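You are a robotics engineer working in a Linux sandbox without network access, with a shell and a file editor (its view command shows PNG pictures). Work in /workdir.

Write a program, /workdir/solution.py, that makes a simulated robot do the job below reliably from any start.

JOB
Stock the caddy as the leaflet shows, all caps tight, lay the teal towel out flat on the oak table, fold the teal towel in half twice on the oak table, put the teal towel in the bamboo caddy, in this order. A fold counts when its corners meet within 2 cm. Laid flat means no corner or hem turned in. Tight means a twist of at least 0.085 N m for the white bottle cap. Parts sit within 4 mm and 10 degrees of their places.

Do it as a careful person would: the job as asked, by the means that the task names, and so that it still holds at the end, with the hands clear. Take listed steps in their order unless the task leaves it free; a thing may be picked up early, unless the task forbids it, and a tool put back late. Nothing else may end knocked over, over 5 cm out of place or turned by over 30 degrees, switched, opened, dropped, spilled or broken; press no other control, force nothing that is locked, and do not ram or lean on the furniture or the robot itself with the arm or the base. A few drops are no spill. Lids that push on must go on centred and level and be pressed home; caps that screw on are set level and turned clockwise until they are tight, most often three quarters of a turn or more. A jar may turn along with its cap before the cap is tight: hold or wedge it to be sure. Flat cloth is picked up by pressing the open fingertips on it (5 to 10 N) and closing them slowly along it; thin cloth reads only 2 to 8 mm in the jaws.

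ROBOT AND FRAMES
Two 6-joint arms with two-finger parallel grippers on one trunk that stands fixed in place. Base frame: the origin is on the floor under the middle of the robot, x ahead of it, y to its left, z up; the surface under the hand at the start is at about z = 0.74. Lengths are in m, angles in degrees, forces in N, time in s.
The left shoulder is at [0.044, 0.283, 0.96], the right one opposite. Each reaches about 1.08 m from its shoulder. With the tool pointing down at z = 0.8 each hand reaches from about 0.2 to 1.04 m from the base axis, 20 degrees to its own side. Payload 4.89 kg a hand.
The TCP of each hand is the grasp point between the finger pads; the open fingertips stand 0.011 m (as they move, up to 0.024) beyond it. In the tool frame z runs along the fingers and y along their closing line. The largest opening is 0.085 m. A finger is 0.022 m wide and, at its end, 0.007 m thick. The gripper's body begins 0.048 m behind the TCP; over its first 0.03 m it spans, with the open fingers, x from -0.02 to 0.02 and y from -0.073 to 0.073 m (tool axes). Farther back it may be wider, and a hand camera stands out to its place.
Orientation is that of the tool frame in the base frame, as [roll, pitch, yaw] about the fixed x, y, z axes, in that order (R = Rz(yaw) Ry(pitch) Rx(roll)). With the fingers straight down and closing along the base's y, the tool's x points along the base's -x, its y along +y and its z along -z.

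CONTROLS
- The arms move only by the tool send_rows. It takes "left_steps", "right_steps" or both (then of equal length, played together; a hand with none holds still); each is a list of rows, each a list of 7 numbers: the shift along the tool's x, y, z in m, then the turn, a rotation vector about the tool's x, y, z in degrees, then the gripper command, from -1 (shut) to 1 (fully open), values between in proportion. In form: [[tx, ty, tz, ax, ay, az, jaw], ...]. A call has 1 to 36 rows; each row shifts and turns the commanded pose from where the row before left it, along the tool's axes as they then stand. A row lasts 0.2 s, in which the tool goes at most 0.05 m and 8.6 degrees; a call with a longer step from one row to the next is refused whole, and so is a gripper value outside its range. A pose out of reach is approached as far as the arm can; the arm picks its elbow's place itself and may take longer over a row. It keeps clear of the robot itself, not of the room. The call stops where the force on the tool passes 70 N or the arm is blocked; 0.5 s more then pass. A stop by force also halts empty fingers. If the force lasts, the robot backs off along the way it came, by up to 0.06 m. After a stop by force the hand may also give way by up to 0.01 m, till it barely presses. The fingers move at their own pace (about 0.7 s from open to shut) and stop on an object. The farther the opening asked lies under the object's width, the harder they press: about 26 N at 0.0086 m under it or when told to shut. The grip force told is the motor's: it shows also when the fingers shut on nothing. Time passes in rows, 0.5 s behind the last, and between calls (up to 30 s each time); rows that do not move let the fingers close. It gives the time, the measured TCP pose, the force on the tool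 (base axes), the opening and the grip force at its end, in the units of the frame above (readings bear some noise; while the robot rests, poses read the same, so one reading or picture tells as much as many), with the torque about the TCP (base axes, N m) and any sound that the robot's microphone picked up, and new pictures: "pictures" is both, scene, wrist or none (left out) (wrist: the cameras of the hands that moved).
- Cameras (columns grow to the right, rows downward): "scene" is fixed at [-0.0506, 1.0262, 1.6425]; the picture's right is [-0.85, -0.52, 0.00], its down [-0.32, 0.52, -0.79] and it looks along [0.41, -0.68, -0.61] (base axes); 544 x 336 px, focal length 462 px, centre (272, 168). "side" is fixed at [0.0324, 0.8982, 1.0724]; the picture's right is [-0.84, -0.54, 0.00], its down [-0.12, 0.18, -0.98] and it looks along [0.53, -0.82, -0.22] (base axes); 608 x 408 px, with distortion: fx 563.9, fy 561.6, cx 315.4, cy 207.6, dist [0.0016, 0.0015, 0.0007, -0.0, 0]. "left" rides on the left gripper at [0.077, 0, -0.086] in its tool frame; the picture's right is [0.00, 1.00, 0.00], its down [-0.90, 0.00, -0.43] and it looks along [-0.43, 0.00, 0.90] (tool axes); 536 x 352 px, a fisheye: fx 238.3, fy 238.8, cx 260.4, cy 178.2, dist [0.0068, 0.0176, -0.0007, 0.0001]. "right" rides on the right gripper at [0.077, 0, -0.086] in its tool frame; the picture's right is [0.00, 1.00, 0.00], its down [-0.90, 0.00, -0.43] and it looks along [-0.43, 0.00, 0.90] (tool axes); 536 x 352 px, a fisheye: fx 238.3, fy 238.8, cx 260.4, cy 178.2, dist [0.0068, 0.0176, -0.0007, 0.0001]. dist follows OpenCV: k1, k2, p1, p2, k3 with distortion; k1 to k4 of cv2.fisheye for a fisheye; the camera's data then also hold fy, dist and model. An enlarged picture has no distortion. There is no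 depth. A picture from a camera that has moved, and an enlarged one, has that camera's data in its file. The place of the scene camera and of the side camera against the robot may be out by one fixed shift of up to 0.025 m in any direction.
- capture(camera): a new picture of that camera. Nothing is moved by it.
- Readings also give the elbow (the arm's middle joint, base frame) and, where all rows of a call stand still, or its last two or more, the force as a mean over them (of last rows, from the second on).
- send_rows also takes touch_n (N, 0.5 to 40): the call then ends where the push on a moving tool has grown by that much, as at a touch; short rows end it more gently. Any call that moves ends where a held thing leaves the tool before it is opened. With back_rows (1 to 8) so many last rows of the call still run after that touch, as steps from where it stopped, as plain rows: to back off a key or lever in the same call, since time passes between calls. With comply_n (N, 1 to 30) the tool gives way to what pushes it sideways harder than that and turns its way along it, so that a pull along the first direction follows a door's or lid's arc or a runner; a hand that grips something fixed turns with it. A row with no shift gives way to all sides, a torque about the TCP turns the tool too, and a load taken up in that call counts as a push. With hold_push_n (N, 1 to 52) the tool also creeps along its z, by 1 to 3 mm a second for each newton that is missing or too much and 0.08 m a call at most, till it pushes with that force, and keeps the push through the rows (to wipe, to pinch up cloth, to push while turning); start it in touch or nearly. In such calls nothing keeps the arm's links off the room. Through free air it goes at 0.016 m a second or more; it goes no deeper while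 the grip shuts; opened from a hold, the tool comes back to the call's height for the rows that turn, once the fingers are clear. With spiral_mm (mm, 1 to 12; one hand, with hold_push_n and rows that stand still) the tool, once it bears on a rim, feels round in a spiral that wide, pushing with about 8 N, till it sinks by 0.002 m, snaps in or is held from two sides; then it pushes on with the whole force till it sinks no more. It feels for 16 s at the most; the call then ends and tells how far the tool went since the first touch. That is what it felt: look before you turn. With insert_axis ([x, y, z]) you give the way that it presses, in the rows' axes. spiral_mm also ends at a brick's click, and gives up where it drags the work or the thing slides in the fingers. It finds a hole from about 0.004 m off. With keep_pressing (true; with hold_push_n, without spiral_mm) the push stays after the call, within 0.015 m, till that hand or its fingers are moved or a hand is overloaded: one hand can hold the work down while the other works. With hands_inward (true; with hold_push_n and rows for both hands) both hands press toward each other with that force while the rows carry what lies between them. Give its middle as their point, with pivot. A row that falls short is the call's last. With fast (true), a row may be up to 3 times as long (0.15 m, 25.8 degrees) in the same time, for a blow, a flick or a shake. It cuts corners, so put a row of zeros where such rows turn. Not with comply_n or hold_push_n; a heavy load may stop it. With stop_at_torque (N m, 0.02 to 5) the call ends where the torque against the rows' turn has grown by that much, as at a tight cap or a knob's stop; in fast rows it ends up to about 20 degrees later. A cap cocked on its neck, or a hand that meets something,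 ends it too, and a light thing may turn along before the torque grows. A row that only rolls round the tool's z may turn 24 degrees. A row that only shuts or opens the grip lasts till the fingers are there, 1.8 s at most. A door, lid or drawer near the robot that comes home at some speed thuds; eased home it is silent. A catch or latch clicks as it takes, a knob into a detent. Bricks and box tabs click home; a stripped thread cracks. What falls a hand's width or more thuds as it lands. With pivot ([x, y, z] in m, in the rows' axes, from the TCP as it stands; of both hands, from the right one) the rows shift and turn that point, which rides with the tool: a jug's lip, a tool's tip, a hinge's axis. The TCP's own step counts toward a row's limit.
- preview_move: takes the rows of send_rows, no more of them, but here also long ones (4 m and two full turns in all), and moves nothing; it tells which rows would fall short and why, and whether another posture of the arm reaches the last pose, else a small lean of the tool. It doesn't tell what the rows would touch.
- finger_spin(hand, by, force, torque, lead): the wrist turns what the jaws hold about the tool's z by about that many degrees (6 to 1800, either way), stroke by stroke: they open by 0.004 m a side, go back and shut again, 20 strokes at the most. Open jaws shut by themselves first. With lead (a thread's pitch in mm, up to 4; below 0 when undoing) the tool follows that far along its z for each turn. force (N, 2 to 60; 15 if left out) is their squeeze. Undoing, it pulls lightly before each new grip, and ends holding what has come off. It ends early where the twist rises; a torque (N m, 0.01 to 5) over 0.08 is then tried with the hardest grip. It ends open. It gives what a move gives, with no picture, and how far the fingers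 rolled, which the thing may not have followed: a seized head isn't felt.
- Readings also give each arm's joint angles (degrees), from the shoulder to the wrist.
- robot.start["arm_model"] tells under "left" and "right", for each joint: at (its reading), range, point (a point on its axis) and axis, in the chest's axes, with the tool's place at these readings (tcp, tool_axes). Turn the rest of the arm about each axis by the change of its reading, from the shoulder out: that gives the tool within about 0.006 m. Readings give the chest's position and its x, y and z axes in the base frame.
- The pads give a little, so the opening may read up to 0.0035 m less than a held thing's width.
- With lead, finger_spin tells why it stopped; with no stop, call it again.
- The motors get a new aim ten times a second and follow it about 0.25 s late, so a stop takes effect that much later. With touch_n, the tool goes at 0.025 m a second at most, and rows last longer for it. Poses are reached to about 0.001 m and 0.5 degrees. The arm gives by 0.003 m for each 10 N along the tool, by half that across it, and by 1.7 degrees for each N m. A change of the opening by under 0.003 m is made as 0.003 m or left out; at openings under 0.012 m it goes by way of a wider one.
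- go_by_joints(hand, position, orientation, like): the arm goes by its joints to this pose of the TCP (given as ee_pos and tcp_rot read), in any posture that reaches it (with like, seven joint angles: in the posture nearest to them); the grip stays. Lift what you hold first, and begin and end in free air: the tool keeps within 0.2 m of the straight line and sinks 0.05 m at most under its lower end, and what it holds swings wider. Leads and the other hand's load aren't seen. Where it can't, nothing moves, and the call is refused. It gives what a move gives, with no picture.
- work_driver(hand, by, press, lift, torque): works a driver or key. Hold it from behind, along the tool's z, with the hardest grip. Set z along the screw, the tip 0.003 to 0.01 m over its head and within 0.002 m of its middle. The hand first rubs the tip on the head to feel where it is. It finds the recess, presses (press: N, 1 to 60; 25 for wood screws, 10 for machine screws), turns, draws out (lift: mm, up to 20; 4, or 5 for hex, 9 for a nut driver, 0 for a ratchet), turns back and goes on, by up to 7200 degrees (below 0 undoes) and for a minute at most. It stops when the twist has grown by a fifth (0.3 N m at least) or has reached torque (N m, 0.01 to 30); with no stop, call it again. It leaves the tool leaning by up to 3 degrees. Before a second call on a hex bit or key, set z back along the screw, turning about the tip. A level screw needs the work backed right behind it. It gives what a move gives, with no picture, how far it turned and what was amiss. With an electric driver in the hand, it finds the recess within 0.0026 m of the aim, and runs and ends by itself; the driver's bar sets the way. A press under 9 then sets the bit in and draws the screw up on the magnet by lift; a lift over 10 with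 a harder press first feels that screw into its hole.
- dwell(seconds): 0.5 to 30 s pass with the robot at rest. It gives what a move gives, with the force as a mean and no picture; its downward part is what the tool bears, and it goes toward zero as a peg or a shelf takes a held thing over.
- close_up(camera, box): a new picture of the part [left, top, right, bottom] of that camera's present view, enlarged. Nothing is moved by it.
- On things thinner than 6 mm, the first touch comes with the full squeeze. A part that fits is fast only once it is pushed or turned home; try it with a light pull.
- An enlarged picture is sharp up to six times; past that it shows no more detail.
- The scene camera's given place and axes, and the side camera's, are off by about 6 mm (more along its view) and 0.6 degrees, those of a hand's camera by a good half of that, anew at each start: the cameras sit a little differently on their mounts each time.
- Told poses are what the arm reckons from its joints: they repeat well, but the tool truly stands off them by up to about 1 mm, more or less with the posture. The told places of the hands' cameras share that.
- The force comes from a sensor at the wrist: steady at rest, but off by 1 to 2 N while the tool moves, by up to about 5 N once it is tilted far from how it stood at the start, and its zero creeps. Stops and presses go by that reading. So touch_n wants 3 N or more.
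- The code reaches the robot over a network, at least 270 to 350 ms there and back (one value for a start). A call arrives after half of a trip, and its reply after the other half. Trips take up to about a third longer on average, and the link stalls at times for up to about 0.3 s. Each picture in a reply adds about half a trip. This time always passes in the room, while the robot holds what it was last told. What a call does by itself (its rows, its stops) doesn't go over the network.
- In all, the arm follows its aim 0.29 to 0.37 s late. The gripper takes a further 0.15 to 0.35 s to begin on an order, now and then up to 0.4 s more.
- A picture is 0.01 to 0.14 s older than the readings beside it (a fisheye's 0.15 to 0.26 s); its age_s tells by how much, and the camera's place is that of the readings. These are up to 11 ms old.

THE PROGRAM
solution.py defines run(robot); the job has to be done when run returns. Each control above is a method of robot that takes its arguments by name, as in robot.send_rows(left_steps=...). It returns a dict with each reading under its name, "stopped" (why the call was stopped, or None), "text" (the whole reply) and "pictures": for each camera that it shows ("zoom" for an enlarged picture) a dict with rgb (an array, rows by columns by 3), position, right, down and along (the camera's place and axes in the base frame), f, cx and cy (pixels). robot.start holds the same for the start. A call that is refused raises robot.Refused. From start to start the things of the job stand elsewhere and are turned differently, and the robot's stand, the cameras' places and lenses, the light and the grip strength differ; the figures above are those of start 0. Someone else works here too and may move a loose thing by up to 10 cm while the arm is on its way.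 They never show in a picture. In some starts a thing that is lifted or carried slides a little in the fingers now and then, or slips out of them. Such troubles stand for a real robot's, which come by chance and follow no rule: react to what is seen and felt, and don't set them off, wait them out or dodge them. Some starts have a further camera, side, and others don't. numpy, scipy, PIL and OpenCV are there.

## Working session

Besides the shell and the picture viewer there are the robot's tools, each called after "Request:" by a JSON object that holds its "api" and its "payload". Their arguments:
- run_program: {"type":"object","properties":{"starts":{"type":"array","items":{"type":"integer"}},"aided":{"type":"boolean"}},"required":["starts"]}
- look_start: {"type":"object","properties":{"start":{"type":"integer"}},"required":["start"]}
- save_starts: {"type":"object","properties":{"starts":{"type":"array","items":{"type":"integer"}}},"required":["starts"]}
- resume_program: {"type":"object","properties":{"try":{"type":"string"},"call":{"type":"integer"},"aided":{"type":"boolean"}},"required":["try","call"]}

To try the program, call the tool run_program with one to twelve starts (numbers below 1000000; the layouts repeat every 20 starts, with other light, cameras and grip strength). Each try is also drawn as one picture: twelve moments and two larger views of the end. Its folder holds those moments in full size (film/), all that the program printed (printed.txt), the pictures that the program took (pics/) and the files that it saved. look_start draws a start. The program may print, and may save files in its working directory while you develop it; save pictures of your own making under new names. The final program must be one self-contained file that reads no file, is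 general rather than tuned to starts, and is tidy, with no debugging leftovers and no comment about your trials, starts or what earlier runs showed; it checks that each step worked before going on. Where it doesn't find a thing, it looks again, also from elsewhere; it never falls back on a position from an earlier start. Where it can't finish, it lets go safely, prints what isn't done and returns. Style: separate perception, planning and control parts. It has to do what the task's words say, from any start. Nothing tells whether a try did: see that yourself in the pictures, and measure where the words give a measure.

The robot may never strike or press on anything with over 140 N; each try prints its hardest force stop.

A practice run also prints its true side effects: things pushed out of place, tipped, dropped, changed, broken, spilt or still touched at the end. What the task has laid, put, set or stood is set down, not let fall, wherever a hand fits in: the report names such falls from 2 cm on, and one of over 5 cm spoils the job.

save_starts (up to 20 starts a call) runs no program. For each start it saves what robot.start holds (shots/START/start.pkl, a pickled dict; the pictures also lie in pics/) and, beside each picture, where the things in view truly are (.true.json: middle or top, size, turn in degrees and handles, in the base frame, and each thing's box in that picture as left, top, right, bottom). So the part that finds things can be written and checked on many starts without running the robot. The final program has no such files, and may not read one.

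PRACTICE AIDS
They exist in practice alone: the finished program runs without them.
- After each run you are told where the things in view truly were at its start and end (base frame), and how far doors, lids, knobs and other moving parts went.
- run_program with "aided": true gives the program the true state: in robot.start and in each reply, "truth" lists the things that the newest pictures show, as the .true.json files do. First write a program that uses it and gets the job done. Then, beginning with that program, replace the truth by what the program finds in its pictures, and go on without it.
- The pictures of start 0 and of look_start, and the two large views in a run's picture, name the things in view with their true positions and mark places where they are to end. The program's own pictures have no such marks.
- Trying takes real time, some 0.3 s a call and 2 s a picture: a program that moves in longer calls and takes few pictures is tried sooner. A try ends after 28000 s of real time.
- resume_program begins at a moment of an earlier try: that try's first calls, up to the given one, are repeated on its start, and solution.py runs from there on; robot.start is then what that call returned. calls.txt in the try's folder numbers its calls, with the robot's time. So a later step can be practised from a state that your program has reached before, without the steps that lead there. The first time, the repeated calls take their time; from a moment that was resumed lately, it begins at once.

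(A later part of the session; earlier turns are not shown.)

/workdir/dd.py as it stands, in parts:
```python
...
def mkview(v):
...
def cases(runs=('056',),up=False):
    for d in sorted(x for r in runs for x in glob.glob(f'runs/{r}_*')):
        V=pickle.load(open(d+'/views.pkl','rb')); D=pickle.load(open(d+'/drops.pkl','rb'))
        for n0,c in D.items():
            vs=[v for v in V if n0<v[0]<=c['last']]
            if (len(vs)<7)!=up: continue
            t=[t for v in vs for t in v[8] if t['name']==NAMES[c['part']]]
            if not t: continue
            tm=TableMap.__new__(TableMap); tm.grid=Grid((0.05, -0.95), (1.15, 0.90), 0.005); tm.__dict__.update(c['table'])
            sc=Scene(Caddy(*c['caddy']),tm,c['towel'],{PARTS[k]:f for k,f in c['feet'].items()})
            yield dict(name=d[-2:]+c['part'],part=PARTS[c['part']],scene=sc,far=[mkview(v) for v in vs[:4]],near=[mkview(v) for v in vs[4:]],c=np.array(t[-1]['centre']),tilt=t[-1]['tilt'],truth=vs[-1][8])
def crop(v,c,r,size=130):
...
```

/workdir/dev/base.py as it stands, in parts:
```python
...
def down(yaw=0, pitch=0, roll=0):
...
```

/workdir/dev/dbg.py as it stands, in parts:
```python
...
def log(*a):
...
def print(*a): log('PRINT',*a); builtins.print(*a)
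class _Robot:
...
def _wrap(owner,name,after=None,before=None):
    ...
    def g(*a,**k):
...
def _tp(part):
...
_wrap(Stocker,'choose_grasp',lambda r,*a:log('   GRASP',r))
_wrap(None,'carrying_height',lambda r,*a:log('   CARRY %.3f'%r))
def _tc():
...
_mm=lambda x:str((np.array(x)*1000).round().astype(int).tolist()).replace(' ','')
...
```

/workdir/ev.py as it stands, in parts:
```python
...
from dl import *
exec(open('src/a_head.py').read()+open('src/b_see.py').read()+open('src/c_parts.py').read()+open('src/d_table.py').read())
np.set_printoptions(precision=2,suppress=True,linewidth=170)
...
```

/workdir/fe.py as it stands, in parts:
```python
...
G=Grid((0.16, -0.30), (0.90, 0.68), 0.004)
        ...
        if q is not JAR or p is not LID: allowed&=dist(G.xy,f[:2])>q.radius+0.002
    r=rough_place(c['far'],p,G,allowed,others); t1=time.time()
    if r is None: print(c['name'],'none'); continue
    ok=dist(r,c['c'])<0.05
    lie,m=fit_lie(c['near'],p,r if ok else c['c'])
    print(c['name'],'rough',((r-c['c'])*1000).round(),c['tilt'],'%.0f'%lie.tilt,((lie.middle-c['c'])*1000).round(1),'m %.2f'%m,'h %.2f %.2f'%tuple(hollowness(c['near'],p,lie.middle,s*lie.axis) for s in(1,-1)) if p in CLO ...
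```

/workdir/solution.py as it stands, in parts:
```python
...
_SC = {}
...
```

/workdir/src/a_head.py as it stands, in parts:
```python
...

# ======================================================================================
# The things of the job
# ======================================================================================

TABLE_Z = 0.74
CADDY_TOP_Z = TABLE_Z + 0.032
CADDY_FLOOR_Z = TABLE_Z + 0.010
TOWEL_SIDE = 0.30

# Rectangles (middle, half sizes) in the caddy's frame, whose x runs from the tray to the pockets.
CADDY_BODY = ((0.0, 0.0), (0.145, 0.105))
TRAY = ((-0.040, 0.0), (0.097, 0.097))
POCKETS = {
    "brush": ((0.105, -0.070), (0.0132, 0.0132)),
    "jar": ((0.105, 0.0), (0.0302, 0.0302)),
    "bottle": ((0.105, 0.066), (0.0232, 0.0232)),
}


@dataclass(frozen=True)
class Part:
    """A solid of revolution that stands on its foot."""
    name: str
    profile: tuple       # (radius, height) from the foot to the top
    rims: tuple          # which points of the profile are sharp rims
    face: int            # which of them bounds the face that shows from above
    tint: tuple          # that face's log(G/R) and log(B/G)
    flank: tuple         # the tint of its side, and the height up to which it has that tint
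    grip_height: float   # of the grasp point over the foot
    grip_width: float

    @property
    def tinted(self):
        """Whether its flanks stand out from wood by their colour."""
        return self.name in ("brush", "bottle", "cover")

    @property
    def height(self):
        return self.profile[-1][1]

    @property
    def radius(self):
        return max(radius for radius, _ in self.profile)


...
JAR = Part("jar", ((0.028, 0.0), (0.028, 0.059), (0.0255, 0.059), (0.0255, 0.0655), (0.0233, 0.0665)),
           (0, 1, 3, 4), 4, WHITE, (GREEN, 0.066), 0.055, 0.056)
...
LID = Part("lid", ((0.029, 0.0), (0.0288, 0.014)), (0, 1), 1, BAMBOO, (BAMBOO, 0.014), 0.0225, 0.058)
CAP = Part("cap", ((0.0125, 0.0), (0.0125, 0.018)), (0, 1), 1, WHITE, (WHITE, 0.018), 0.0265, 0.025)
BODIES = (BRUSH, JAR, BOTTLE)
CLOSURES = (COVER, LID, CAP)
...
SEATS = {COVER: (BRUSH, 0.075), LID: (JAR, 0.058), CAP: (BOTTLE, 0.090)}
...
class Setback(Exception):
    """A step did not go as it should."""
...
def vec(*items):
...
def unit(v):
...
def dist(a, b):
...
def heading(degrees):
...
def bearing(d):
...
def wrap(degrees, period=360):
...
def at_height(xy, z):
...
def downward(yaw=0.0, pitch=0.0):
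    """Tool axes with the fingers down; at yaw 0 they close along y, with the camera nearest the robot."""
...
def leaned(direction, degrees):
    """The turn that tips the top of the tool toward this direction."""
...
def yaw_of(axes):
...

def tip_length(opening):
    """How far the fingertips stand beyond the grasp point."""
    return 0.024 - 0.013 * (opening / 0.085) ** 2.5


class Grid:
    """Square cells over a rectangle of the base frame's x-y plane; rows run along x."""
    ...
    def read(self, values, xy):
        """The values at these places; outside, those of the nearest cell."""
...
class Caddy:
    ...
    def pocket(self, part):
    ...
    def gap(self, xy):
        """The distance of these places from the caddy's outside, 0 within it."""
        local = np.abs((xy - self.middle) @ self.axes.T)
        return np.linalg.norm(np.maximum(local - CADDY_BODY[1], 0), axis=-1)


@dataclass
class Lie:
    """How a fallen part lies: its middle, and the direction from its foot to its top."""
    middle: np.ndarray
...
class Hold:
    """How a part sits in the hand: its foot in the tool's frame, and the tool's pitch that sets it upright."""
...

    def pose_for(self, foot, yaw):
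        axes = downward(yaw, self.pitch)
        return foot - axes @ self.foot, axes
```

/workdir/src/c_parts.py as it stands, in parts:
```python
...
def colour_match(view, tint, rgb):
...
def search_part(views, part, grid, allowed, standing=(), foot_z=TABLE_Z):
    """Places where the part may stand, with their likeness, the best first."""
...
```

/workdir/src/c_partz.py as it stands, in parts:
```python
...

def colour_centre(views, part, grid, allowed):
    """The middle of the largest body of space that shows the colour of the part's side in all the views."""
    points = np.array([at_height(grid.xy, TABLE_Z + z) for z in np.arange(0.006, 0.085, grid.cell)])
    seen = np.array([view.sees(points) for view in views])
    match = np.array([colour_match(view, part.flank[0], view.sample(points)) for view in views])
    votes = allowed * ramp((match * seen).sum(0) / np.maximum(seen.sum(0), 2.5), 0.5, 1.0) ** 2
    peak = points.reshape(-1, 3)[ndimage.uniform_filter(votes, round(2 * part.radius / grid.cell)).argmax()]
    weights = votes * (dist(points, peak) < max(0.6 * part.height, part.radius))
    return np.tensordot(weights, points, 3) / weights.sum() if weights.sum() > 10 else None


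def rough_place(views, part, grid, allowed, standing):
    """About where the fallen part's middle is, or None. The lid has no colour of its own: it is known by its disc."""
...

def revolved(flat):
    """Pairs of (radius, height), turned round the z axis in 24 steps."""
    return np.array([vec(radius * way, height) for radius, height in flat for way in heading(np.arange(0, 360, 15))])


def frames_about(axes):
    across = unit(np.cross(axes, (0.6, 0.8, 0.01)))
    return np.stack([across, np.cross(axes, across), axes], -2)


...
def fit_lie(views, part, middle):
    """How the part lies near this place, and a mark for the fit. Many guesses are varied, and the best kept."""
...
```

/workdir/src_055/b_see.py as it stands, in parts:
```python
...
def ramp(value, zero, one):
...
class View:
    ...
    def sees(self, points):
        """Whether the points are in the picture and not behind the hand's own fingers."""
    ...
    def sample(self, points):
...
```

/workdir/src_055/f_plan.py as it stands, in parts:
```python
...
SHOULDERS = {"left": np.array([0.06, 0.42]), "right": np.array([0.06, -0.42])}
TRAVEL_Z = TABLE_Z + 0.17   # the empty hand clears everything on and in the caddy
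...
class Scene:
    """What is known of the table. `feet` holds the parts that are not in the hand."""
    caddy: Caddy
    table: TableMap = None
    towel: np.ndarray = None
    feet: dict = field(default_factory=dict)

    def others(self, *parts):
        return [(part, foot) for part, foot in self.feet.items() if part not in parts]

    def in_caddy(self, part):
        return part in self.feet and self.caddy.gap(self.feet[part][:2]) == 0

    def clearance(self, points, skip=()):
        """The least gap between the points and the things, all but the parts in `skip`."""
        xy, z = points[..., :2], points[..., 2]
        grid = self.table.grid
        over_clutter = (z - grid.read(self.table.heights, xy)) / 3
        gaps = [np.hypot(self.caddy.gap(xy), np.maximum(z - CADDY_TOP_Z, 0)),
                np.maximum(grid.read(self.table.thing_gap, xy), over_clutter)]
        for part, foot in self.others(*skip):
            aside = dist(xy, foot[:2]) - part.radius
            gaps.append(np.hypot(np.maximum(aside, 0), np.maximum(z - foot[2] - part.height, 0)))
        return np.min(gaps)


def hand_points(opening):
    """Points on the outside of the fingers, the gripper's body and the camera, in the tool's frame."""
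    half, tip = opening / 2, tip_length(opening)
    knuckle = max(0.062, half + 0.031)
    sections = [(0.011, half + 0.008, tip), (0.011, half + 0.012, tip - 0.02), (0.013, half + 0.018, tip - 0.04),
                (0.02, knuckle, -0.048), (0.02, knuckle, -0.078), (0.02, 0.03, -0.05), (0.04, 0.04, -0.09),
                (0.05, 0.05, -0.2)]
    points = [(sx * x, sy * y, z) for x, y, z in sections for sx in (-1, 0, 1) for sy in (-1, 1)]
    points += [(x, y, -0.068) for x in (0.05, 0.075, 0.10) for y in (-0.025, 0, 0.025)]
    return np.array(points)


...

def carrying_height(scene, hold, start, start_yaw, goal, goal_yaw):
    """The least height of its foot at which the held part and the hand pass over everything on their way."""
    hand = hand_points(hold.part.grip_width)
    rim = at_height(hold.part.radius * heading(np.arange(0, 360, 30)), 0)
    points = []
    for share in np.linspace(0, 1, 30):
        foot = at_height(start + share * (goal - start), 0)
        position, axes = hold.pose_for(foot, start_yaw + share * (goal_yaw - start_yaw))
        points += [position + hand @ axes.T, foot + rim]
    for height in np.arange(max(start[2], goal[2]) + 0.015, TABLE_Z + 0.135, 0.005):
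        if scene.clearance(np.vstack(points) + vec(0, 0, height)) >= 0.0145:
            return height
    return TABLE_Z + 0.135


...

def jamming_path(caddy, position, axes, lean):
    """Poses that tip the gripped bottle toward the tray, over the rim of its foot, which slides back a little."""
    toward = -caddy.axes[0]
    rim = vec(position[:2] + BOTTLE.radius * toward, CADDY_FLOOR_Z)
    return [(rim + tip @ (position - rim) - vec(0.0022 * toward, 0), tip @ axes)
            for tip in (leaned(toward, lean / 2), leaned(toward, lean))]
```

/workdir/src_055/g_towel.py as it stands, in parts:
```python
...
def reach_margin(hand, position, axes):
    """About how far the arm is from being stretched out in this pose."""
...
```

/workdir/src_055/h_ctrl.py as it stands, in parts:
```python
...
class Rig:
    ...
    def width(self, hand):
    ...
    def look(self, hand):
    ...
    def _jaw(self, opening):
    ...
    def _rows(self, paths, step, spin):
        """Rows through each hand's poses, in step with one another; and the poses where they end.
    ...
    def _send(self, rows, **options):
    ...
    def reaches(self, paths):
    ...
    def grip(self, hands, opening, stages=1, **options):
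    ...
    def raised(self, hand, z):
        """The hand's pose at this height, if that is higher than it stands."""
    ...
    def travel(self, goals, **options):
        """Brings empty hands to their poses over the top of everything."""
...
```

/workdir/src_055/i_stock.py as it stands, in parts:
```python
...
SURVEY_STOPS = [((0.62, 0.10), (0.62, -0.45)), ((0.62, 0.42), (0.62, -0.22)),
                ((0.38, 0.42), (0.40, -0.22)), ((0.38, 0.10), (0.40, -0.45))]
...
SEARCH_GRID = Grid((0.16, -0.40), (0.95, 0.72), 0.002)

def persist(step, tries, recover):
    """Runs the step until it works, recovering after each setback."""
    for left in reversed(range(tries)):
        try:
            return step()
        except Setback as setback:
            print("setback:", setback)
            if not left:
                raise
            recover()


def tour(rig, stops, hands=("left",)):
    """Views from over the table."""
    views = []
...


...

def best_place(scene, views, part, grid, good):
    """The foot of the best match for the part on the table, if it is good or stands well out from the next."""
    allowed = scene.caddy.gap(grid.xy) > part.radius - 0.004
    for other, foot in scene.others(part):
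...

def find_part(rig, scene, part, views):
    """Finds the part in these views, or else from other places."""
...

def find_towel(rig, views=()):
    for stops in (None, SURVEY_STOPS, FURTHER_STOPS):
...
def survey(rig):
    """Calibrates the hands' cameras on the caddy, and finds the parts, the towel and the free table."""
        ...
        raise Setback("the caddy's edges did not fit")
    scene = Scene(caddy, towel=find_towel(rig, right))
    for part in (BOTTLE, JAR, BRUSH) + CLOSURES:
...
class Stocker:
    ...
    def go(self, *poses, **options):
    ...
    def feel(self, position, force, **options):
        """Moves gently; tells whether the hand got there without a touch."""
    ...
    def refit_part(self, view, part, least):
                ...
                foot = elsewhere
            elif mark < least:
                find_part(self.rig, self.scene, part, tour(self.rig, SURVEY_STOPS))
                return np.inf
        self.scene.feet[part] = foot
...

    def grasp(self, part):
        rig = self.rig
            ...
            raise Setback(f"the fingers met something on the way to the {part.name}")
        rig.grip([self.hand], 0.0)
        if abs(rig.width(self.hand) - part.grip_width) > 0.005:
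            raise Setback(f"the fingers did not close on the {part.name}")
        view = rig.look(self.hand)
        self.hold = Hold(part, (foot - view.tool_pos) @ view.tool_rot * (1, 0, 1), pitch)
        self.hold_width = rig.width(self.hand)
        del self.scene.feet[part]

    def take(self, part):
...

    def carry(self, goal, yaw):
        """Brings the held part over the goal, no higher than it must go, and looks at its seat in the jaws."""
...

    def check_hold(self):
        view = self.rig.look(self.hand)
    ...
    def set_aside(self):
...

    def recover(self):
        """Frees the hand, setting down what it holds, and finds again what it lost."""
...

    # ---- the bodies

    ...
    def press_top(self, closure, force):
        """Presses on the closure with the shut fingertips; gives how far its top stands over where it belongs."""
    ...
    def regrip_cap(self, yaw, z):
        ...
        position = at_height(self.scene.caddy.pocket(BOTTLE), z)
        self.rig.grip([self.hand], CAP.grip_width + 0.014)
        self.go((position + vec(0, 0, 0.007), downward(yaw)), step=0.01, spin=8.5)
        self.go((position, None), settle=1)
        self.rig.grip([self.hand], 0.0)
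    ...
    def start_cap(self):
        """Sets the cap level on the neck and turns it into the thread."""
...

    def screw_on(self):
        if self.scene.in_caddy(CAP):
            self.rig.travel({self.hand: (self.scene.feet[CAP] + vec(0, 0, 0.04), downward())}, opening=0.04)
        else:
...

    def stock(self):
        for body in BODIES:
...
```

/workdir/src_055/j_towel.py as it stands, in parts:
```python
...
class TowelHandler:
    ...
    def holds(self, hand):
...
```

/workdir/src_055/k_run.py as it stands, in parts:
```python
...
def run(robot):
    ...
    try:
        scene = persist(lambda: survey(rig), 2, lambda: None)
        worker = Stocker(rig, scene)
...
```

```bash
cd /workdir && python3 - <<'E'
p='src/c_partz.py'; s=open(p).read()
a=s.index('def colour_centre'); b=s.index('def revolved')
s=s[:a]+'''def colour_centre(views, earlier, part, grid, allowed):
    """The middle of the largest body of space that has newly taken the part's colour in all the views, or None."""
    points = np.array([at_height(grid.xy, TABLE_Z + z) for z in np.arange(0.006, 0.085, grid.cell)])
    seen = np.array([view.sees(points) for view in views])
    now, before = (np.array([colour_match(view, part.flank[0], view.sample(points)) for view in group])
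                   for group in (views, earlier))
    votes = allowed * ramp(np.sum(now * (1 - before) * seen, 0) / np.maximum(seen.sum(0), 2.5), 0.4, 1.0) ** 2
    peak = points.reshape(-1, 3)[ndimage.uniform_filter(votes, round(2 * part.radius / grid.cell)).argmax()]
    weights = votes * (dist(points, peak) < max(0.6 * part.height, part.radius))
    return np.tensordot(weights, points, 3) / weights.sum() if weights.sum() > 5 else None


def disc_centre(views, part, grid, allowed, standing):
    """The middle of the best match for the part's top face at any height, or None."""
    found = [item for z in (TABLE_Z, CADDY_FLOOR_Z, 0.76, CADDY_TOP_Z, 0.79, CADDY_FLOOR_Z + JAR.height - 0.004)
             for item in search_part(views, part, grid, allowed, standing, z)[:1]]
    return max(found, key=lambda item: item[0])[1] + vec(0, 0, part.height / 2) if found else None


'''+s[b:]
open(p,'w').write(s)
p='dd.py'; s=open(p).read()
s=s.replace("far=[mkview","first=[mkview(v) for v in V if v[1]=='left'][:4],far=[mkview")
open(p,'w').write(s)
p='fe.py'; s=open(p).read()
s=s.replace("r=rough_place(c['far'],p,G,allowed,others);","r=colour_centre(c['far'],c['first'],p,G,allowed) if p is not LID else disc_centre(c['far'],p,G,allowed&(sc.table.grid.read(sc.table.thing_gap,G.xy)>0.02),others);")
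s=s.replace("    lie,m=fit_lie(c['near'],p,r if ok else c['c'])","    if len(sys.argv)>3: print(c['name'],'rough',((r-c['c'])*1000).round()); continue\n    lie,m=fit_lie(c['near'],p,r if ok else c['c'])")
open(p,'w').write(s)
E
export OMP_NUM_THREADS=1 OPENBLAS_NUM_THREADS=1; python3 fe.py cover,cap,bottle,jar 056 1 > v/a.txt & python3 fe.py lid,brush 056 1 > v/b.txt; wait; cat v/a.txt v/b.txt | sed -E 's/ +/ /g; s/rough//' | tr '\n' ';'
```

```text
20jar  [-1. -4. 13.];20cover  [-0. 1. 9.];21jar  [4. 1. 7.];21bottle  [ -5. -11. 12.];21cover  [-2. 1. 5.];21cap  [0. 1. 8.];22cover  [-0. 0. 9.];22cap  [-1. 5. 12.];24jar  [ 1. 1. -8.];24cover  [ 1. 0. 10.];24cap  [2. 2. 9.];27cap  [1. 1. 9.];29cover  [ 0. 3. 12.];29cap  [-0. 2. 9.];33jar  [ 1. 5. 14.];33bottle  [-12. -7. 9.];33cover  [7. 2. 9.];33cap  [ 3. 2. 12.];37jar  [-2. 7. 16.];37bottle  [ 1. -4. 10.];37cover  [1. 1. 8.];37cap  [178. -33. 34.];20brush  [ 4. 13. 11.];20lid  [-1. 0. 0.];21brush  [ 1. -11. 9.];22lid  [277. 237. -22.];24brush  [-2. 12. -0.];24lid  [-127. -40. -2.];27lid  [ 62. 472. 0.];29lid  [-1. 3. -0.];33brush  [-3. -0. 6.];33lid  [ -35. -588. -18.];37brush  [17. -0. -6.];37lid  [-0. 1. 0.];
```

```bash
cd /workdir && python3 - <<'E'
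p='src/a_head.py'; s=open(p).read()
s=s.replace('''def tip_length(opening):''','''def pitch_of(axes):
    return np.degrees(np.arcsin(axes[2, 0]))


def revolved(flat):
    """Pairs of (radius, height), turned round the z axis in 24 steps."""
    return np.array([vec(radius * way, height) for radius, height in flat for way in heading(np.arange(0, 360, 15))])


def tip_length(opening):''')
s=s.replace('''        return np.linalg.norm(np.maximum(local - CADDY_BODY[1], 0), axis=-1)
''','''        return np.linalg.norm(np.maximum(local - CADDY_BODY[1], 0), axis=-1)

    def within_tray(self, xy):
        """The distance of these places from the tray's walls, 0 outside it."""
        return np.maximum(np.min(TRAY[1] - np.abs((xy - self.place(TRAY[0])) @ self.axes.T), axis=-1), 0)
''')
s=s.replace('''    def pose_for(self, foot, yaw):
        axes = downward(yaw, self.pitch)
        return foot - axes @ self.foot, axes
''','''    @property
    def points(self):
        return self.foot + revolved(self.part.profile) @ downward(0, self.pitch)

    def pose_for(self, foot, yaw):
        axes = downward(yaw, self.pitch)
        return foot - axes @ self.foot, axes
''')
open(p,'w').write(s)

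p='src/c_partz.py'; s=open(p).read()
a=s.index('def revolved'); b=s.index('def frames_about')
s=s[:a]+s[b:]
s=s.replace('''    return np.tensordot(weights, points, 3) / weights.sum() if weights.sum() > 5 else None''','''    return np.tensordot(weights, points, 3) / weights.sum() - vec(0, 0, 0.008) if weights.sum() > 5 else None''')
open(p,'w').write(s)

p='src/f_plan.py'; s=open(p).read()
s=s.replace('''    towel: np.ndarray = None
''','''    towel: np.ndarray = None
    first_views: list = None
''')
s=s.replace('''    def clearance(self, points, skip=()):''','''    def home(self, part):
        """Where the part's foot belongs."""
        body, seat = SEATS.get(part, (part, 0))
        return vec(self.caddy.pocket(body), CADDY_FLOOR_Z + seat)

    def headroom(self, points):
        """How high the lowest of the points stands over the table or the tray's floor."""
        return np.min(points[:, 2] - np.where(self.caddy.gap(points[:, :2]) > 0, TABLE_Z, CADDY_FLOOR_Z))

    def clearance(self, points, skip=()):''')
s=s.replace("np.hypot(self.caddy.gap(xy), np.maximum(z - CADDY_TOP_Z, 0)),","np.hypot(self.caddy.gap(xy) + self.caddy.within_tray(xy), np.maximum(z - CADDY_TOP_Z, 0)),")
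s=s.replace("(0.05, 0.05, -0.2)]","(0.05, 0.05, -0.14), (0.05, 0.05, -0.2), (0.06, 0.06, -0.29)]")
a=s.index('def carrying_height'); b=s.index('def jamming_path')
s=s[:a]+'''def carrying_path(scene, hold, start, goal):
    """Poses that bring the held part from one pose to over another, rising only as things on the way demand."""
    cloud = np.vstack([hand_points(hold.part.grip_width), hold.points])
    stations = np.linspace(*(vec(position, yaw_of(axes), pitch_of(axes)) for position, axes in (start, goal)), 25)
    heights = []
    for x, y, _, yaw, pitch in stations:
        points = cloud @ downward(yaw, pitch).T + (x, y, 0)
        levels = TABLE_Z - points[:, 2].min() + np.arange(0.015, 0.136, 0.005)
        heights.append(next((z for z in levels if scene.clearance(points + (0, 0, z)) >= 0.0145), levels[-1]))
    heights = np.maximum.accumulate(ndimage.maximum_filter1d(heights, 9))
    heights = np.maximum(heights, np.maximum(stations[:, 2], stations[0, 2]) + 0.015)
    return [(vec(x, y, z), downward(yaw, pitch)) for (x, y, _, yaw, pitch), z in zip(stations[::4], heights[::4])]


def spare_place(scene, part, near, room=0.05):
    """A place on the table with this much room round it, within the left hand's reach, to set the part down."""
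    grid = scene.table.grid
    gaps = [scene.table.thing_gap, scene.table.edge_gap + room - 0.05, scene.caddy.gap(grid.xy),
            dist(grid.xy, scene.towel) + room - 0.22]
    gaps += [dist(grid.xy, foot[:2]) - other.radius for other, foot in scene.others(part)]
    reach = dist(grid.xy, SHOULDERS["left"])
    merit = np.minimum(np.min(gaps, axis=0) - part.radius, room) - 0.05 * dist(grid.xy, near[:2])
    merit[(reach < 0.33) | (reach > 0.76) | (grid.xy[..., 0] < 0.36)] = -1
    return at_height(grid.xy.reshape(-1, 2)[merit.argmax()], TABLE_Z)


'''+s[b:]
s=s.rstrip()+'''


# ======================================================================================
# Planning: standing a fallen part up again
# ======================================================================================

PITCHES = (-40, 45)   # between these the camera stays off the table


def wrist_is_high(position, axes):
    """Whether the links of the left wrist stay over the tallest of the parts."""
    wrist = position - 0.242 * axes[:, 2]
    inward = vec(unit(SHOULDERS["left"] - wrist[:2]), 0)
    link = unit(vec(0, 0, inward @ axes[:, 2]) - axes[2, 2] * inward)
    return wrist[2] + 0.1 * min(link[2], 0) > TABLE_Z + 0.175


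def circling_poses(scene, middle):
    """Poses from which the camera sees a place aslant, from several sides."""
    poses = [(vec(middle[:2] - 0.04 * heading(yaw), TRAVEL_Z), downward(yaw)) for yaw in (-125, -45, 45, 125)]
    return [(position, axes) for position, axes in poses
            if scene.clearance(position + hand_points(0.085) @ axes.T) > 0.01]


def righting_grasps(scene, part, lie):
    """Ways to take a fallen part across its middle, as (pose, hold, tilt with which it can then be set down).

    Those that stand it up at once come first; the others turn it by what they can.
    """
    level = abs(lie.axis[2]) > 0.98
    yaws = np.arange(-150, 151, 15.0) if level else wrap(bearing(lie.axis) + vec(0, 180))
    options = []
    for yaw, pitch in itertools.product(yaws[np.abs(yaws) < 165], np.arange(-30, 46, 15)):
        axes = downward(yaw, pitch)
        upright = wrap(pitch - bearing(vec(lie.axis[2], lie.axis[:2] @ heading(yaw))))
        tilt = next(tilt for tilt in (0, 90, -90, 180) if PITCHES[0] - 8 < wrap(upright + tilt) < PITCHES[1] + 8)
        for depth in (0.010, 0.007, 0.004, 0.001):
            position = lie.middle + (depth - tip_length(part.grip_width)) * axes[:, 2]
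            points = position + np.vstack([hand_points(part.grip_width + gap) for gap in (0, 0.008, 0.016)]) @ axes.T
            room = scene.clearance(points)
            if room > 0.001 + abs(pitch) / 15000 and scene.headroom(points) > 0.001 and wrist_is_high(position, axes):
                foot = (lie.middle - position) @ axes - part.height / 2 * downward(0, upright)[2]
                merit = min(room, 0.012) + depth - (abs(pitch) + abs(yaw) / 10) / 9000 - abs(tilt) / 900
                options.append((merit, (position, axes), Hold(part, foot, upright), tilt))
                break
    return [option[1:] for option in sorted(options, key=lambda option: -option[0])]


def setting_down_poses(scene, hold, tilt, spot):
    """Poses that set the held part down with this tilt, and leave room to take it again leaning, the best first."""
    pitch = np.clip(wrap(hold.pitch + tilt), *PITCHES)
    middle, options = hold.foot + hold.part.height / 2 * downward(0, hold.pitch)[2], []
    for yaw in np.arange(-157.5, 158, 15):
        axes, next_yaw = downward(yaw, pitch), wrap(yaw + 180 * (tilt < 0))
        position = vec(spot[:2] - (axes @ middle)[:2], TABLE_Z - (hold.points @ axes[2]).min())
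        poses = [(position, axes)] + [(position, downward(next_yaw, PITCHES[1]))] * (tilt != 0)
        if abs(next_yaw) < 150 and all(wrist_is_high(*pose) for pose in poses):
            hand = hand_points(hold.part.grip_width + 0.016)
            room = min(scene.clearance(position + hand @ axes.T) for position, axes in poses)
            reach = min(reach_margin("left", *pose) for pose in poses)
            options.append((min(room, 0.03) + min(reach, 0.06) - abs(yaw) / 30000, poses[0]))
    return [pose for _, pose in sorted(options, key=lambda option: -option[0])]
'''
open(p,'w').write(s)

p='src/i_stock.py'; s=open(p).read()
s=s.replace("scene = Scene(caddy, towel=find_towel(rig, right))","scene = Scene(caddy, towel=find_towel(rig, right), first_views=left)")
s=s.replace('''def best_place(scene, views, part, grid, good):
    """The foot of the best match for the part on the table, if it is good or stands well out from the next."""
''','''def best_place(scene, views, part, grid, good):
    """The foot of the best match for the part on the table, if it is good or stands well out from the next."""
''')
s=s.replace('''def find_towel(rig, views=()):''','''def find_fallen(rig, scene, part, lost_at):
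    """About where the middle of a part is that has fallen, however it may lie."""
    views, grid = tour(rig, SURVEY_STOPS), Grid((0.16, -0.30), (0.90, 0.68), 0.004)
    foot = best_place(scene, views, part, SEARCH_GRID, 0.68)
    if foot is not None and dist(foot[:2], lost_at[:2]) < 0.25:
        return foot + vec(0, 0, part.height / 2)
    allowed = scene.table.grid.read(scene.table.thing_gap, grid.xy) > 0
    if part is LID:
        middle = disc_centre(views, part, grid, allowed & (dist(grid.xy, lost_at[:2]) < 0.17), scene.others())
    else:
        for other, foot in scene.others():
            allowed &= dist(grid.xy, foot[:2]) > other.radius
        middle = colour_centre(views, scene.first_views, part, grid, allowed)
    if middle is None:
        find_part(rig, scene, part, views)
        middle = scene.feet.pop(part) + vec(0, 0, part.height / 2)
    return middle


def find_towel(rig, views=()):''')
s=s.replace('''            elif mark < least:
                find_part(''','''            elif mark < least:
                del self.scene.feet[part]
                find_part(''')
a=s.index('    def carry(self, goal, yaw):'); b=s.index('    def check_hold')
s=s[:a]+'''    def carry_over(self, pose):
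        here = self.rig.position(self.hand), self.rig.axes(self.hand)
        self.go(*carrying_path(self.scene, self.hold, here, pose), step=0.025, settle=1)

    def carry(self, goal, yaw):
        """Brings the held part upright over the goal, and looks at its seat in the jaws."""
        self.carry_over(self.hold.pose_for(goal, yaw))
        return self.check_hold()

'''+s[b:]
a=s.index('    def recover(self):'); b=s.index('    # ---- the bodies')
s=s[:a]+'''    # ---- after a mishap

    def measure_lie(self, part, middle):
        views = []
        for pose in circling_poses(self.scene, middle):
            if self.rig.reaches({self.hand: [self.rig.raised(self.hand, TRAVEL_Z), pose]}):
                self.rig.travel({self.hand: pose}, opening=0.085, settle=1)
                views.append(self.rig.look(self.hand))
        lie, mark = fit_lie(views, part, middle) if len(views) > 1 else (None, 0)
        if mark < 0.5:
            raise Setback(f"the fallen {part.name} cannot be made out")
        return lie

    def first_reachable(self, poses):
        for index, (position, axes) in enumerate(poses):
            way = [self.rig.raised(self.hand, TRAVEL_Z), (at_height(position, TRAVEL_Z), axes), (position, None)]
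            if self.rig.reaches({self.hand: way}):
                return index
        raise Setback("a fallen part is out of reach, or hemmed in")

    def turn_up(self, part, lie):
        """Takes the fallen part and sets it down on the free table, as upright as one grip allows; gives its middle."""
        rig = self.rig
        grasps = righting_grasps(self.scene, part, lie)
        (position, axes), hold, tilt = grasps[self.first_reachable([grasp[0] for grasp in grasps])]
        rig.travel({self.hand: (at_height(position, TRAVEL_Z), axes)}, opening=part.grip_width + 0.016)
        self.go((position + vec(0, 0, 0.035), None), step=0.025, touch_n=5)
        self.feel(position, 4)
        self.close_on(part)
        spot = spare_place(self.scene, part, lie.middle, room=0.05 if tilt == 0 and abs(hold.pitch) < 20 else 0.13)
        poses = setting_down_poses(self.scene, hold, tilt, spot)
        try:
            self.hold, pose = hold, poses[self.first_reachable(poses)]
            self.carry_over(pose)
            self.feel(pose[0] - vec(0, 0, 0.004), 4)
        finally:
            self.hold = None
            self.open_hand()
        return spot + vec(0, 0, part.radius if abs(tilt) == 90 else part.height / 2)

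    def retrieve(self, part):
        """Finds a part that has fallen, and sees to it that it stands upright on the table or in its own place."""
        middle = find_fallen(self.rig, self.scene, part, self.lost_at)
        for _ in range(5):
            lie = self.measure_lie(part, middle)
            foot = lie.middle - part.height / 2 * lie.axis
            for place in (at_height(foot, TABLE_Z), self.scene.home(part)):
                if lie.tilt < 6 and dist(foot, place) < 0.0055 and self.scene.headroom(place[None]) >= 0:
                    self.scene.feet[part] = place
                    return
            middle = self.turn_up(part, lie)
        raise Setback(f"the {part.name} did not come to stand upright")

    def open_hand(self):
        """Opens the fingers, lowering what they may still hold onto whatever is under it, and raises the hand."""
        rig = self.rig
        self.lost_at = rig.position(self.hand)
        if rig.aims[self.hand] == 0:
            rig.grip([self.hand], min(rig.width(self.hand) + 0.016, 0.085))
        self.go(rig.raised(self.hand, TRAVEL_Z + 0.02), step=0.03)

    def free_hand(self):
        if self.hold and self.rig.width(self.hand) > self.hold_width - 0.006:
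            self.set_aside()
        self.hold = None
        self.open_hand()

    def recover(self):
        """Frees the hand, setting down what it holds, and retrieves what it lost."""
        self.free_hand()
        for part in BODIES + CLOSURES:
            if part not in self.scene.feet:
                persist(lambda: self.retrieve(part), 3, self.free_hand)

'''+s[b:]
s=s.replace('''        rig.grip([self.hand], 0.0)
        if abs(rig.width(self.hand) - part.grip_width) > 0.005:
            raise Setback(f"the fingers did not close on the {part.name}")
        view = rig.look(self.hand)
        self.hold = Hold(part, (foot - view.tool_pos) @ view.tool_rot * (1, 0, 1), pitch)
        self.hold_width = rig.width(self.hand)
        del self.scene.feet[part]
''','''        self.close_on(part)
        self.hold = Hold(part, (foot - rig.position(self.hand)) @ rig.axes(self.hand) * (1, 0, 1), pitch)
        del self.scene.feet[part]
''')
s=s.replace('''    def grasp(self, part):''','''    def close_on(self, part):
        self.rig.grip([self.hand], 0.0)
        self.hold_width = self.rig.width(self.hand)
        if abs(self.hold_width - part.grip_width) > 0.005:
            raise Setback(f"the fingers did not close on the {part.name}")

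    def grasp(self, part):''')
open(p,'w').write(s)
E
grep -n "def reach_margin" -A6 src/g_towel.py
```

```text
58:def reach_margin(hand, position, axes):
59-    """About how far the arm is from being stretched out in this pose."""
60-    wrist = position - 0.242 * axes[:, 2]
61-    outward = np.sqrt(max(dist(wrist[:2], SHOULDERS[hand]) ** 2 - 0.134 ** 2, 0)) - 0.1
62-    return 0.817 - np.hypot(outward, wrist[2] - 0.96)
63-
64-
```

```bash
cd /workdir && python3 - <<'E'
p='src/i_stock.py'; s=open(p).read()
a=s.index('def persist'); b=s.index('def tour')
s=s[:a]+'''def persist(step, tries, recover=lambda: None):
    """Runs the step until it works, recovering after each setback."""
    for attempt in range(tries):
        try:
            if attempt:
                recover()
            return step()
        except Setback as setback:
            print("setback:", setback)
            if attempt == tries - 1:
                raise


'''+s[b:]
a=s.index('def find_fallen'); b=s.index('def find_towel')
s=s[:a]+'''def places_of_fallen(rig, scene, part, lost_at):
    """Guesses at the middle of a part that has fallen, however it may lie, the likeliest first."""
    views, grid = tour(rig, SURVEY_STOPS), Grid((0.16, -0.30), (0.90, 0.68), 0.004)
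    half, allowed = vec(0, 0, part.height / 2), scene.table.grid.read(scene.table.thing_gap, grid.xy) > 0
    foot = best_place(scene, views, part, SEARCH_GRID, 0.68)
    guesses = [foot + half] if foot is not None and dist(foot[:2], lost_at[:2]) < 0.25 else []
    if part is LID:
        guesses.append(disc_centre(views, part, grid, allowed & (dist(grid.xy, lost_at[:2]) < 0.17), scene.others()))
    else:
        for other, foot in scene.others():
            allowed &= dist(grid.xy, foot[:2]) > other.radius
        guesses.append(colour_centre(views, scene.first_views, part, grid, allowed))
    yield from (guess for guess in guesses + [scene.home(part) + half] if guess is not None)
    find_part(rig, scene, part, views)
    yield scene.feet.pop(part) + half


'''+s[b:]
a=s.index('    # ---- after a mishap'); b=s.index('    # ---- the bodies')
s=s[:a]+'''    # ---- after a mishap

    def open_hand(self):
        """Lowers what the fingers may hold till it touches, opens them and raises the hand."""
        rig, self.hold = self.rig, None
        if rig.aims[self.hand] == 0:
            if rig.width(self.hand) > 0.015:
                self.feel(at_height(rig.position(self.hand), TABLE_Z), 4)
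            rig.grip([self.hand], min(rig.width(self.hand) + 0.016, 0.085))
        self.go(rig.raised(self.hand, TRAVEL_Z + 0.02), step=0.03)

    def recover(self):
        """Frees the hand, setting aside what it holds."""
        if self.hold:
            self.last_seen = self.held_foot
            if self.rig.width(self.hand) > self.hold_width - 0.006 and PITCHES[0] < self.hold.pitch < PITCHES[1]:
                self.set_aside()
        self.open_hand()

    def first_reachable(self, poses):
        for index, (position, axes) in enumerate(poses):
            way = [self.rig.raised(self.hand, TRAVEL_Z), (at_height(position, TRAVEL_Z), axes), (position, None)]
            if self.rig.reaches({self.hand: way}):
                return index
        raise Setback("a fallen part is out of reach, or hemmed in")

    def measure_lie(self, part, guesses):
        """How the part lies, seen from several sides, at the first of these places that shows it."""
        for middle in guesses:
            views = []
            for pose in circling_poses(self.scene, middle):
                if self.rig.reaches({self.hand: [self.rig.raised(self.hand, TRAVEL_Z), pose]}):
                    self.rig.travel({self.hand: pose}, opening=0.085, settle=1)
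                    views.append(self.rig.look(self.hand))
            lie, mark = fit_lie(views, part, middle) if len(views) > 1 else (None, 0)
            if mark > 0.5:
                self.last_seen = lie.middle
                return lie
        raise Setback(f"the fallen {part.name} cannot be made out")

    def turn_up(self, part, lie):
        """Takes the fallen part and sets it down on the free table, as upright as one grip allows; gives its middle."""
        grasps = righting_grasps(self.scene, part, lie)
        (position, axes), hold, tilt = grasps[self.first_reachable([grasp[0] for grasp in grasps])]
        self.rig.travel({self.hand: (at_height(position, TRAVEL_Z), axes)}, opening=part.grip_width + 0.016)
        self.feel(position, 4)
        self.close_on(part)
        self.hold = hold
        spot = spare_place(self.scene, part, lie.middle, room=0.05 if abs(hold.pitch) < 20 else 0.13)
        poses = setting_down_poses(self.scene, hold, tilt, spot)
        self.carry_over(poses[self.first_reachable(poses)])
        self.open_hand()
        return spot + vec(0, 0, part.radius if abs(tilt) == 90 else part.height / 2)

    def retrieve(self, part):
        """Finds a part that has fallen, and sees to it that it stands upright on the table or in its own place."""
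        guesses = places_of_fallen(self.rig, self.scene, part, self.last_seen)
        for _ in range(5):
            lie = self.measure_lie(part, guesses)
            foot = lie.middle - part.height / 2 * lie.axis
            for place in (at_height(foot, TABLE_Z), self.scene.home(part)):
                if lie.tilt < 6 and dist(foot, place) < 0.0055 and self.scene.headroom(place[None]) >= 0:
                    self.scene.feet[part] = place
                    return
            guesses = [self.turn_up(part, lie)]
        raise Setback(f"the {part.name} did not come to stand upright")

'''+s[b:]
s=s.replace('''        self.hold = None

    def go(''','''        self.hold = self.hold_width = self.last_seen = None

    def go(''')
s=s.replace("    def screw_on(self):\n        if self.scene.in_caddy(CAP):\n            self.rig.travel({self.hand: (self.scene.feet[CAP] +","    def screw_on(self, cap):\n        if self.scene.in_caddy(cap):\n            self.rig.travel({self.hand: (self.scene.feet[cap] +")
s=s.replace('''        self.rig.grip([self.hand], CAP.grip_width + 0.014)
        self.go(self.rig.raised(self.hand, TRAVEL_Z), step=0.03)
        if abs(self.press_top(CAP, 5)) > 0.002:''','''        self.rig.grip([self.hand], cap.grip_width + 0.014)
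        self.go(self.rig.raised(self.hand, TRAVEL_Z), step=0.03)
        if abs(self.press_top(cap, 5)) > 0.002:''')
a=s.index('    def stock(self):')
s=s[:a]+'''    # ---- all in turn

    def put(self, part, action):
        if part not in self.scene.feet:
            self.retrieve(part)
        self.last_seen = self.scene.feet[part]
        action(part)

    def stock(self):
        for part, action in zip(BODIES + CLOSURES, [self.stand] * 3 + [self.push_on] * 2 + [self.screw_on]):
            persist(lambda: self.put(part, action), 6, self.recover)
'''
open(p,'w').write(s)
p='src/k_run.py'; s=open(p).read()
s=s.replace("persist(lambda: survey(rig), 2, lambda: None)","persist(lambda: survey(rig), 2)")
open(p,'w').write(s)
p='dev/dbg.py'; s=open(p).read()
s=s.replace("_wrap(None,'carrying_height',lambda r,*a:log('   CARRY %.3f'%r))","""_wrap(None,'carrying_path',lambda r,sc,h,*a:log('   CARRY',[round(1000*((p+h.points@ax.T)[:,2].min()-TABLE_Z)) for p,ax in r]))
def _lie(r,views,part,middle):
    c,t=_tp(part); log('   LIE',part.name,len(views),'guess',_mm(middle-c),'err',_mm(r[0].middle-c),'tilt %.0f/%d'%(r[0].tilt,t),'m %.2f'%r[1],c,'az %.0f'%bearing(r[0].axis))
_wrap(None,'fit_lie',_lie)
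_wrap(None,'righting_grasps',lambda r,*a:log('   RIGHTING',len(r),[(round(yaw_of(p[1])),round(pitch_of(p[1])),t) for p,h,t in r[:4]]))
_wrap(None,'setting_down_poses',lambda r,*a:log('   SETDOWN',a[-1],[(round(yaw_of(p[1])),round(pitch_of(p[1]))) for p in r[:4]]))
_wrap(Stocker,'retrieve',lambda r,s,p:log('   RETRIEVED',p.name,s.scene.feet[p],_tp(p)),before=lambda s,p:log('== retrieve',p.name))""")
open(p,'w').write(s)
E
cat > dev/xd.py <<'E'
import random
_TODO = {}; _SC = {}
_co = Stocker.carry_over
def _carry_over(s, pose):
    rig, part = s.rig, s.hold.part
    if part not in _TODO or abs(s.hold.pitch) > 1 or s.scene.caddy.gap(pose[0][:2]) > 0.03: return _co(s, pose)
    share, rough = _TODO.pop(part)
    path = carrying_path(s.scene, s.hold, (rig.position('left'), rig.axes('left')), pose)
    if rough: path = [(p + vec(0, 0, 0.02), leaned(heading(yaw_of(ax)), min(45, 15 * k)) @ ax) for k, (p, ax) in enumerate(path)]
    s.go(path[0], step=0.025)
    rows = rig._rows({'left': path[1:]}, 0.025, 8)[0]['left']
    k = int(share * len(rows)); w = min(part.grip_width + 0.03, 0.085)
    rows = rows[:k + 4]
    for r in rows[k:]: r[6] = rig._jaw(w)
    rig.aims['left'] = w
    rig._send({'left': rows + [[0] * 6 + [rows[-1][6]]] * 3})
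    s.go(rig.raised('left', TRAVEL_Z + 0.02)); rig.grip(['left'], 0.0)
    log('DROP', part.name, 'share %.2f' % share, rough)
    raise Setback('dropped for the test')
Stocker.carry_over = _carry_over
def _keepscene(s, part):
    sc = s.scene
    _SC[s.rig.robot.n] = dict(part=part.name, caddy=(sc.caddy.middle, sc.caddy.yaw), feet={p.name: f for p, f in sc.feet.items()}, lost=s.last_seen,
                   table={k: v for k, v in sc.table.__dict__.items() if k != 'grid'}, towel=sc.towel)
    _pickle.dump(_SC, open('drops.pkl', 'wb'))
_wrap(Stocker, 'retrieve', before=_keepscene)
Stocker.screw_on = lambda s, cap: (s.start_cap(), s.go(s.rig.raised('left', TRAVEL_Z)))
_st = Stocker.stock
def _stock(s):
    random.seed(int(s.scene.caddy.middle.sum() * 1e6))
    for part in random.sample(BODIES + CLOSURES, 3): _TODO[part] = (random.uniform(0.35, 0.8), random.random() < 0.5)
    _st(s)
    raise Setback('experiment over')
Stocker.stock = _stock
E
./mk.sh dbg.py xd.py && python3 - <<'E'
from dd import *
seen=set()
for c in cases():
    sc,p=c['scene'],c['part']; t=time.time()
    lie,m=fit_lie(c['near'],p,c['c']); g=righting_grasps(sc,p,lie)
    if not g: print(c['name'],c['tilt'],'NO GRASP'); continue
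    pose,hold,tilt=g[0]; spot=spare_place(sc,p,lie.middle,0.05 if abs(hold.pitch)<20 else 0.13); P=setting_down_poses(sc,hold,tilt,spot)
    path=carrying_path(sc,hold,pose,P[0])
    room=sc.clearance(P[0][0]+hand_points(p.grip_width+.016)@P[0][1].T)
    print(c['name'],c['tilt'],len(g),(round(yaw_of(pose[1])),round(pitch_of(pose[1])),tilt),spot[:2],(round(yaw_of(P[0][1])),round(pitch_of(P[0][1]))),'room %.3f head %.3f'%(room,sc.headroom(P[0][0]+hand_points(p.grip_width)@P[0][1].T)),[round(1000*((q+hold.points@ax.T)[:,2].min()-TABLE_Z)) for q,ax in path][::3])
E
```

```text
20brush 89 8 (-124, 45, 0) [ 0.58  -0.075] (-8, -40) room 0.092 head 0.035 [27, 20, 18]
20jar 90 1 (122, 0, 90) [ 0.565 -0.09 ] (-8, 1) room 0.095 head 0.018 [110, 120, 120]
20cover 0 124 (0, 0, 0) [0.385 0.345] (-52, 0) room 0.033 head 0.003 [50, 50, 50]
20lid 0 21 (0, 0, 0) [0.555 0.36 ] (-38, 1) room 0.032 head 0.003 [50, 50, 51]
21brush 89 NO GRASP
21jar 90 5 (3, 0, -90) [ 0.44  -0.155] (38, 0) room 0.106 head 0.018 [30, 50, 50]
21bottle 90 12 (102, 45, 0) [0.385 0.35 ] (-8, -40) room 0.046 head 0.038 [27, 19, 19]
21cover 180 95 (-90, 45, 90) [ 0.575 -0.135] (68, -40) room 0.117 head 0.005 [20, 15, 23]
21cap 0 105 (0, 0, 0) [0.495 0.28 ] (-52, 0) room 0.032 head 0.002 [50, 50, 50]
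22cover 0 119 (0, 0, 0) [0.685 0.11 ] (-8, 0) room 0.045 head 0.003 [50, 50, 50]
22lid 20 126 (0, 0, 0) [0.69 0.32] (-8, 7) room 0.033 head -0.004 [86, 88, 90]
22cap 0 106 (0, 0, 0) [0.595 0.345] (-52, 0) room 0.033 head 0.002 [50, 50, 50]
24brush 62 12 (-88, 15, 0) [0.59 0.34] (-8, -40) room 0.070 head 0.033 [21, 16, 17]
24jar 0 126 (0, 0, 0) [0.485 0.285] (-8, 0) room 0.035 head 0.023 [50, 50, 50]
24cover 90 3 (-2, 0, -90) [0.61 0.34] (53, 0) room 0.075 head 0.004 [50, 50, 50]
24lid 90 NO GRASP
24cap 180 105 (0, 0, 180) [0.465 0.35 ] (-8, 1) room 0.074 head -0.001 [51, 51, 51]
27lid 180 1 (-5, 0, 0) [ 0.41 -0.14] (-8, 27) room 0.102 head 0.001 [15, 52, 60]
27cap 0 105 (0, 0, 0) [0.63  0.255] (-8, 5) room 0.035 head 0.001 [50, 51, 51]
29cover 90 NO GRASP
29lid 19 126 (0, 0, 0) [0.65  0.275] (-8, 2) room 0.035 head -0.003 [83, 84, 84]
29cap 89 6 (-31, -15, -90) [0.515 0.51 ] (68, -15) room 0.038 head 0.003 [35, 35, 35]
33brush 89 5 (-35, 0, 90) [ 0.66 -0.02] (-98, 0) room 0.065 head 0.003 [45, 45, 45]
33jar 147 12 (90, -15, -90) [ 0.58 -0.04] (38, 43) room 0.049 head 0.013 [50, 53, 66]
33bottle 90 2 (27, -15, 90) [ 0.485 -0.035] (-8, -11) room 0.085 head 0.018 [35, 50, 52]
33cover 90 99 (0, 0, 0) [0.69  0.215] (-8, 0) room 0.039 head 0.003 [15, 15, 15]
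33lid 45 10 (22, 0, 0) [ 0.63 -0.04] (22, -40) room 0.100 head -0.006 [40, 47, 58]
33cap 180 105 (0, 0, 180) [ 0.65 -0.02] (-82, 0) room 0.073 head -0.001 [51, 51, 51]
37brush 60 5 (-5, -15, 0) [0.465 0.345] (-8, 45) room 0.054 head 0.032 [30, 16, 19]
37jar 62 12 (-72, 15, 0) [0.385 0.34 ] (22, -40) room 0.055 head 0.021 [52, 50, 60]
37bottle 90 12 (98, 45, 0) [0.385 0.34 ] (-8, -40) room 0.061 head 0.038 [29, 19, 20]
37cover 0 119 (0, 0, 0) [0.58 0.17] (-8, -2) room 0.041 head 0.003 [50, 50, 51]
37lid 0 63 (0, 0, 0) [0.465 0.28 ] (-38, 0) room 0.035 head 0.003 [50, 50, 50]
37cap 0 NO GRASP
```

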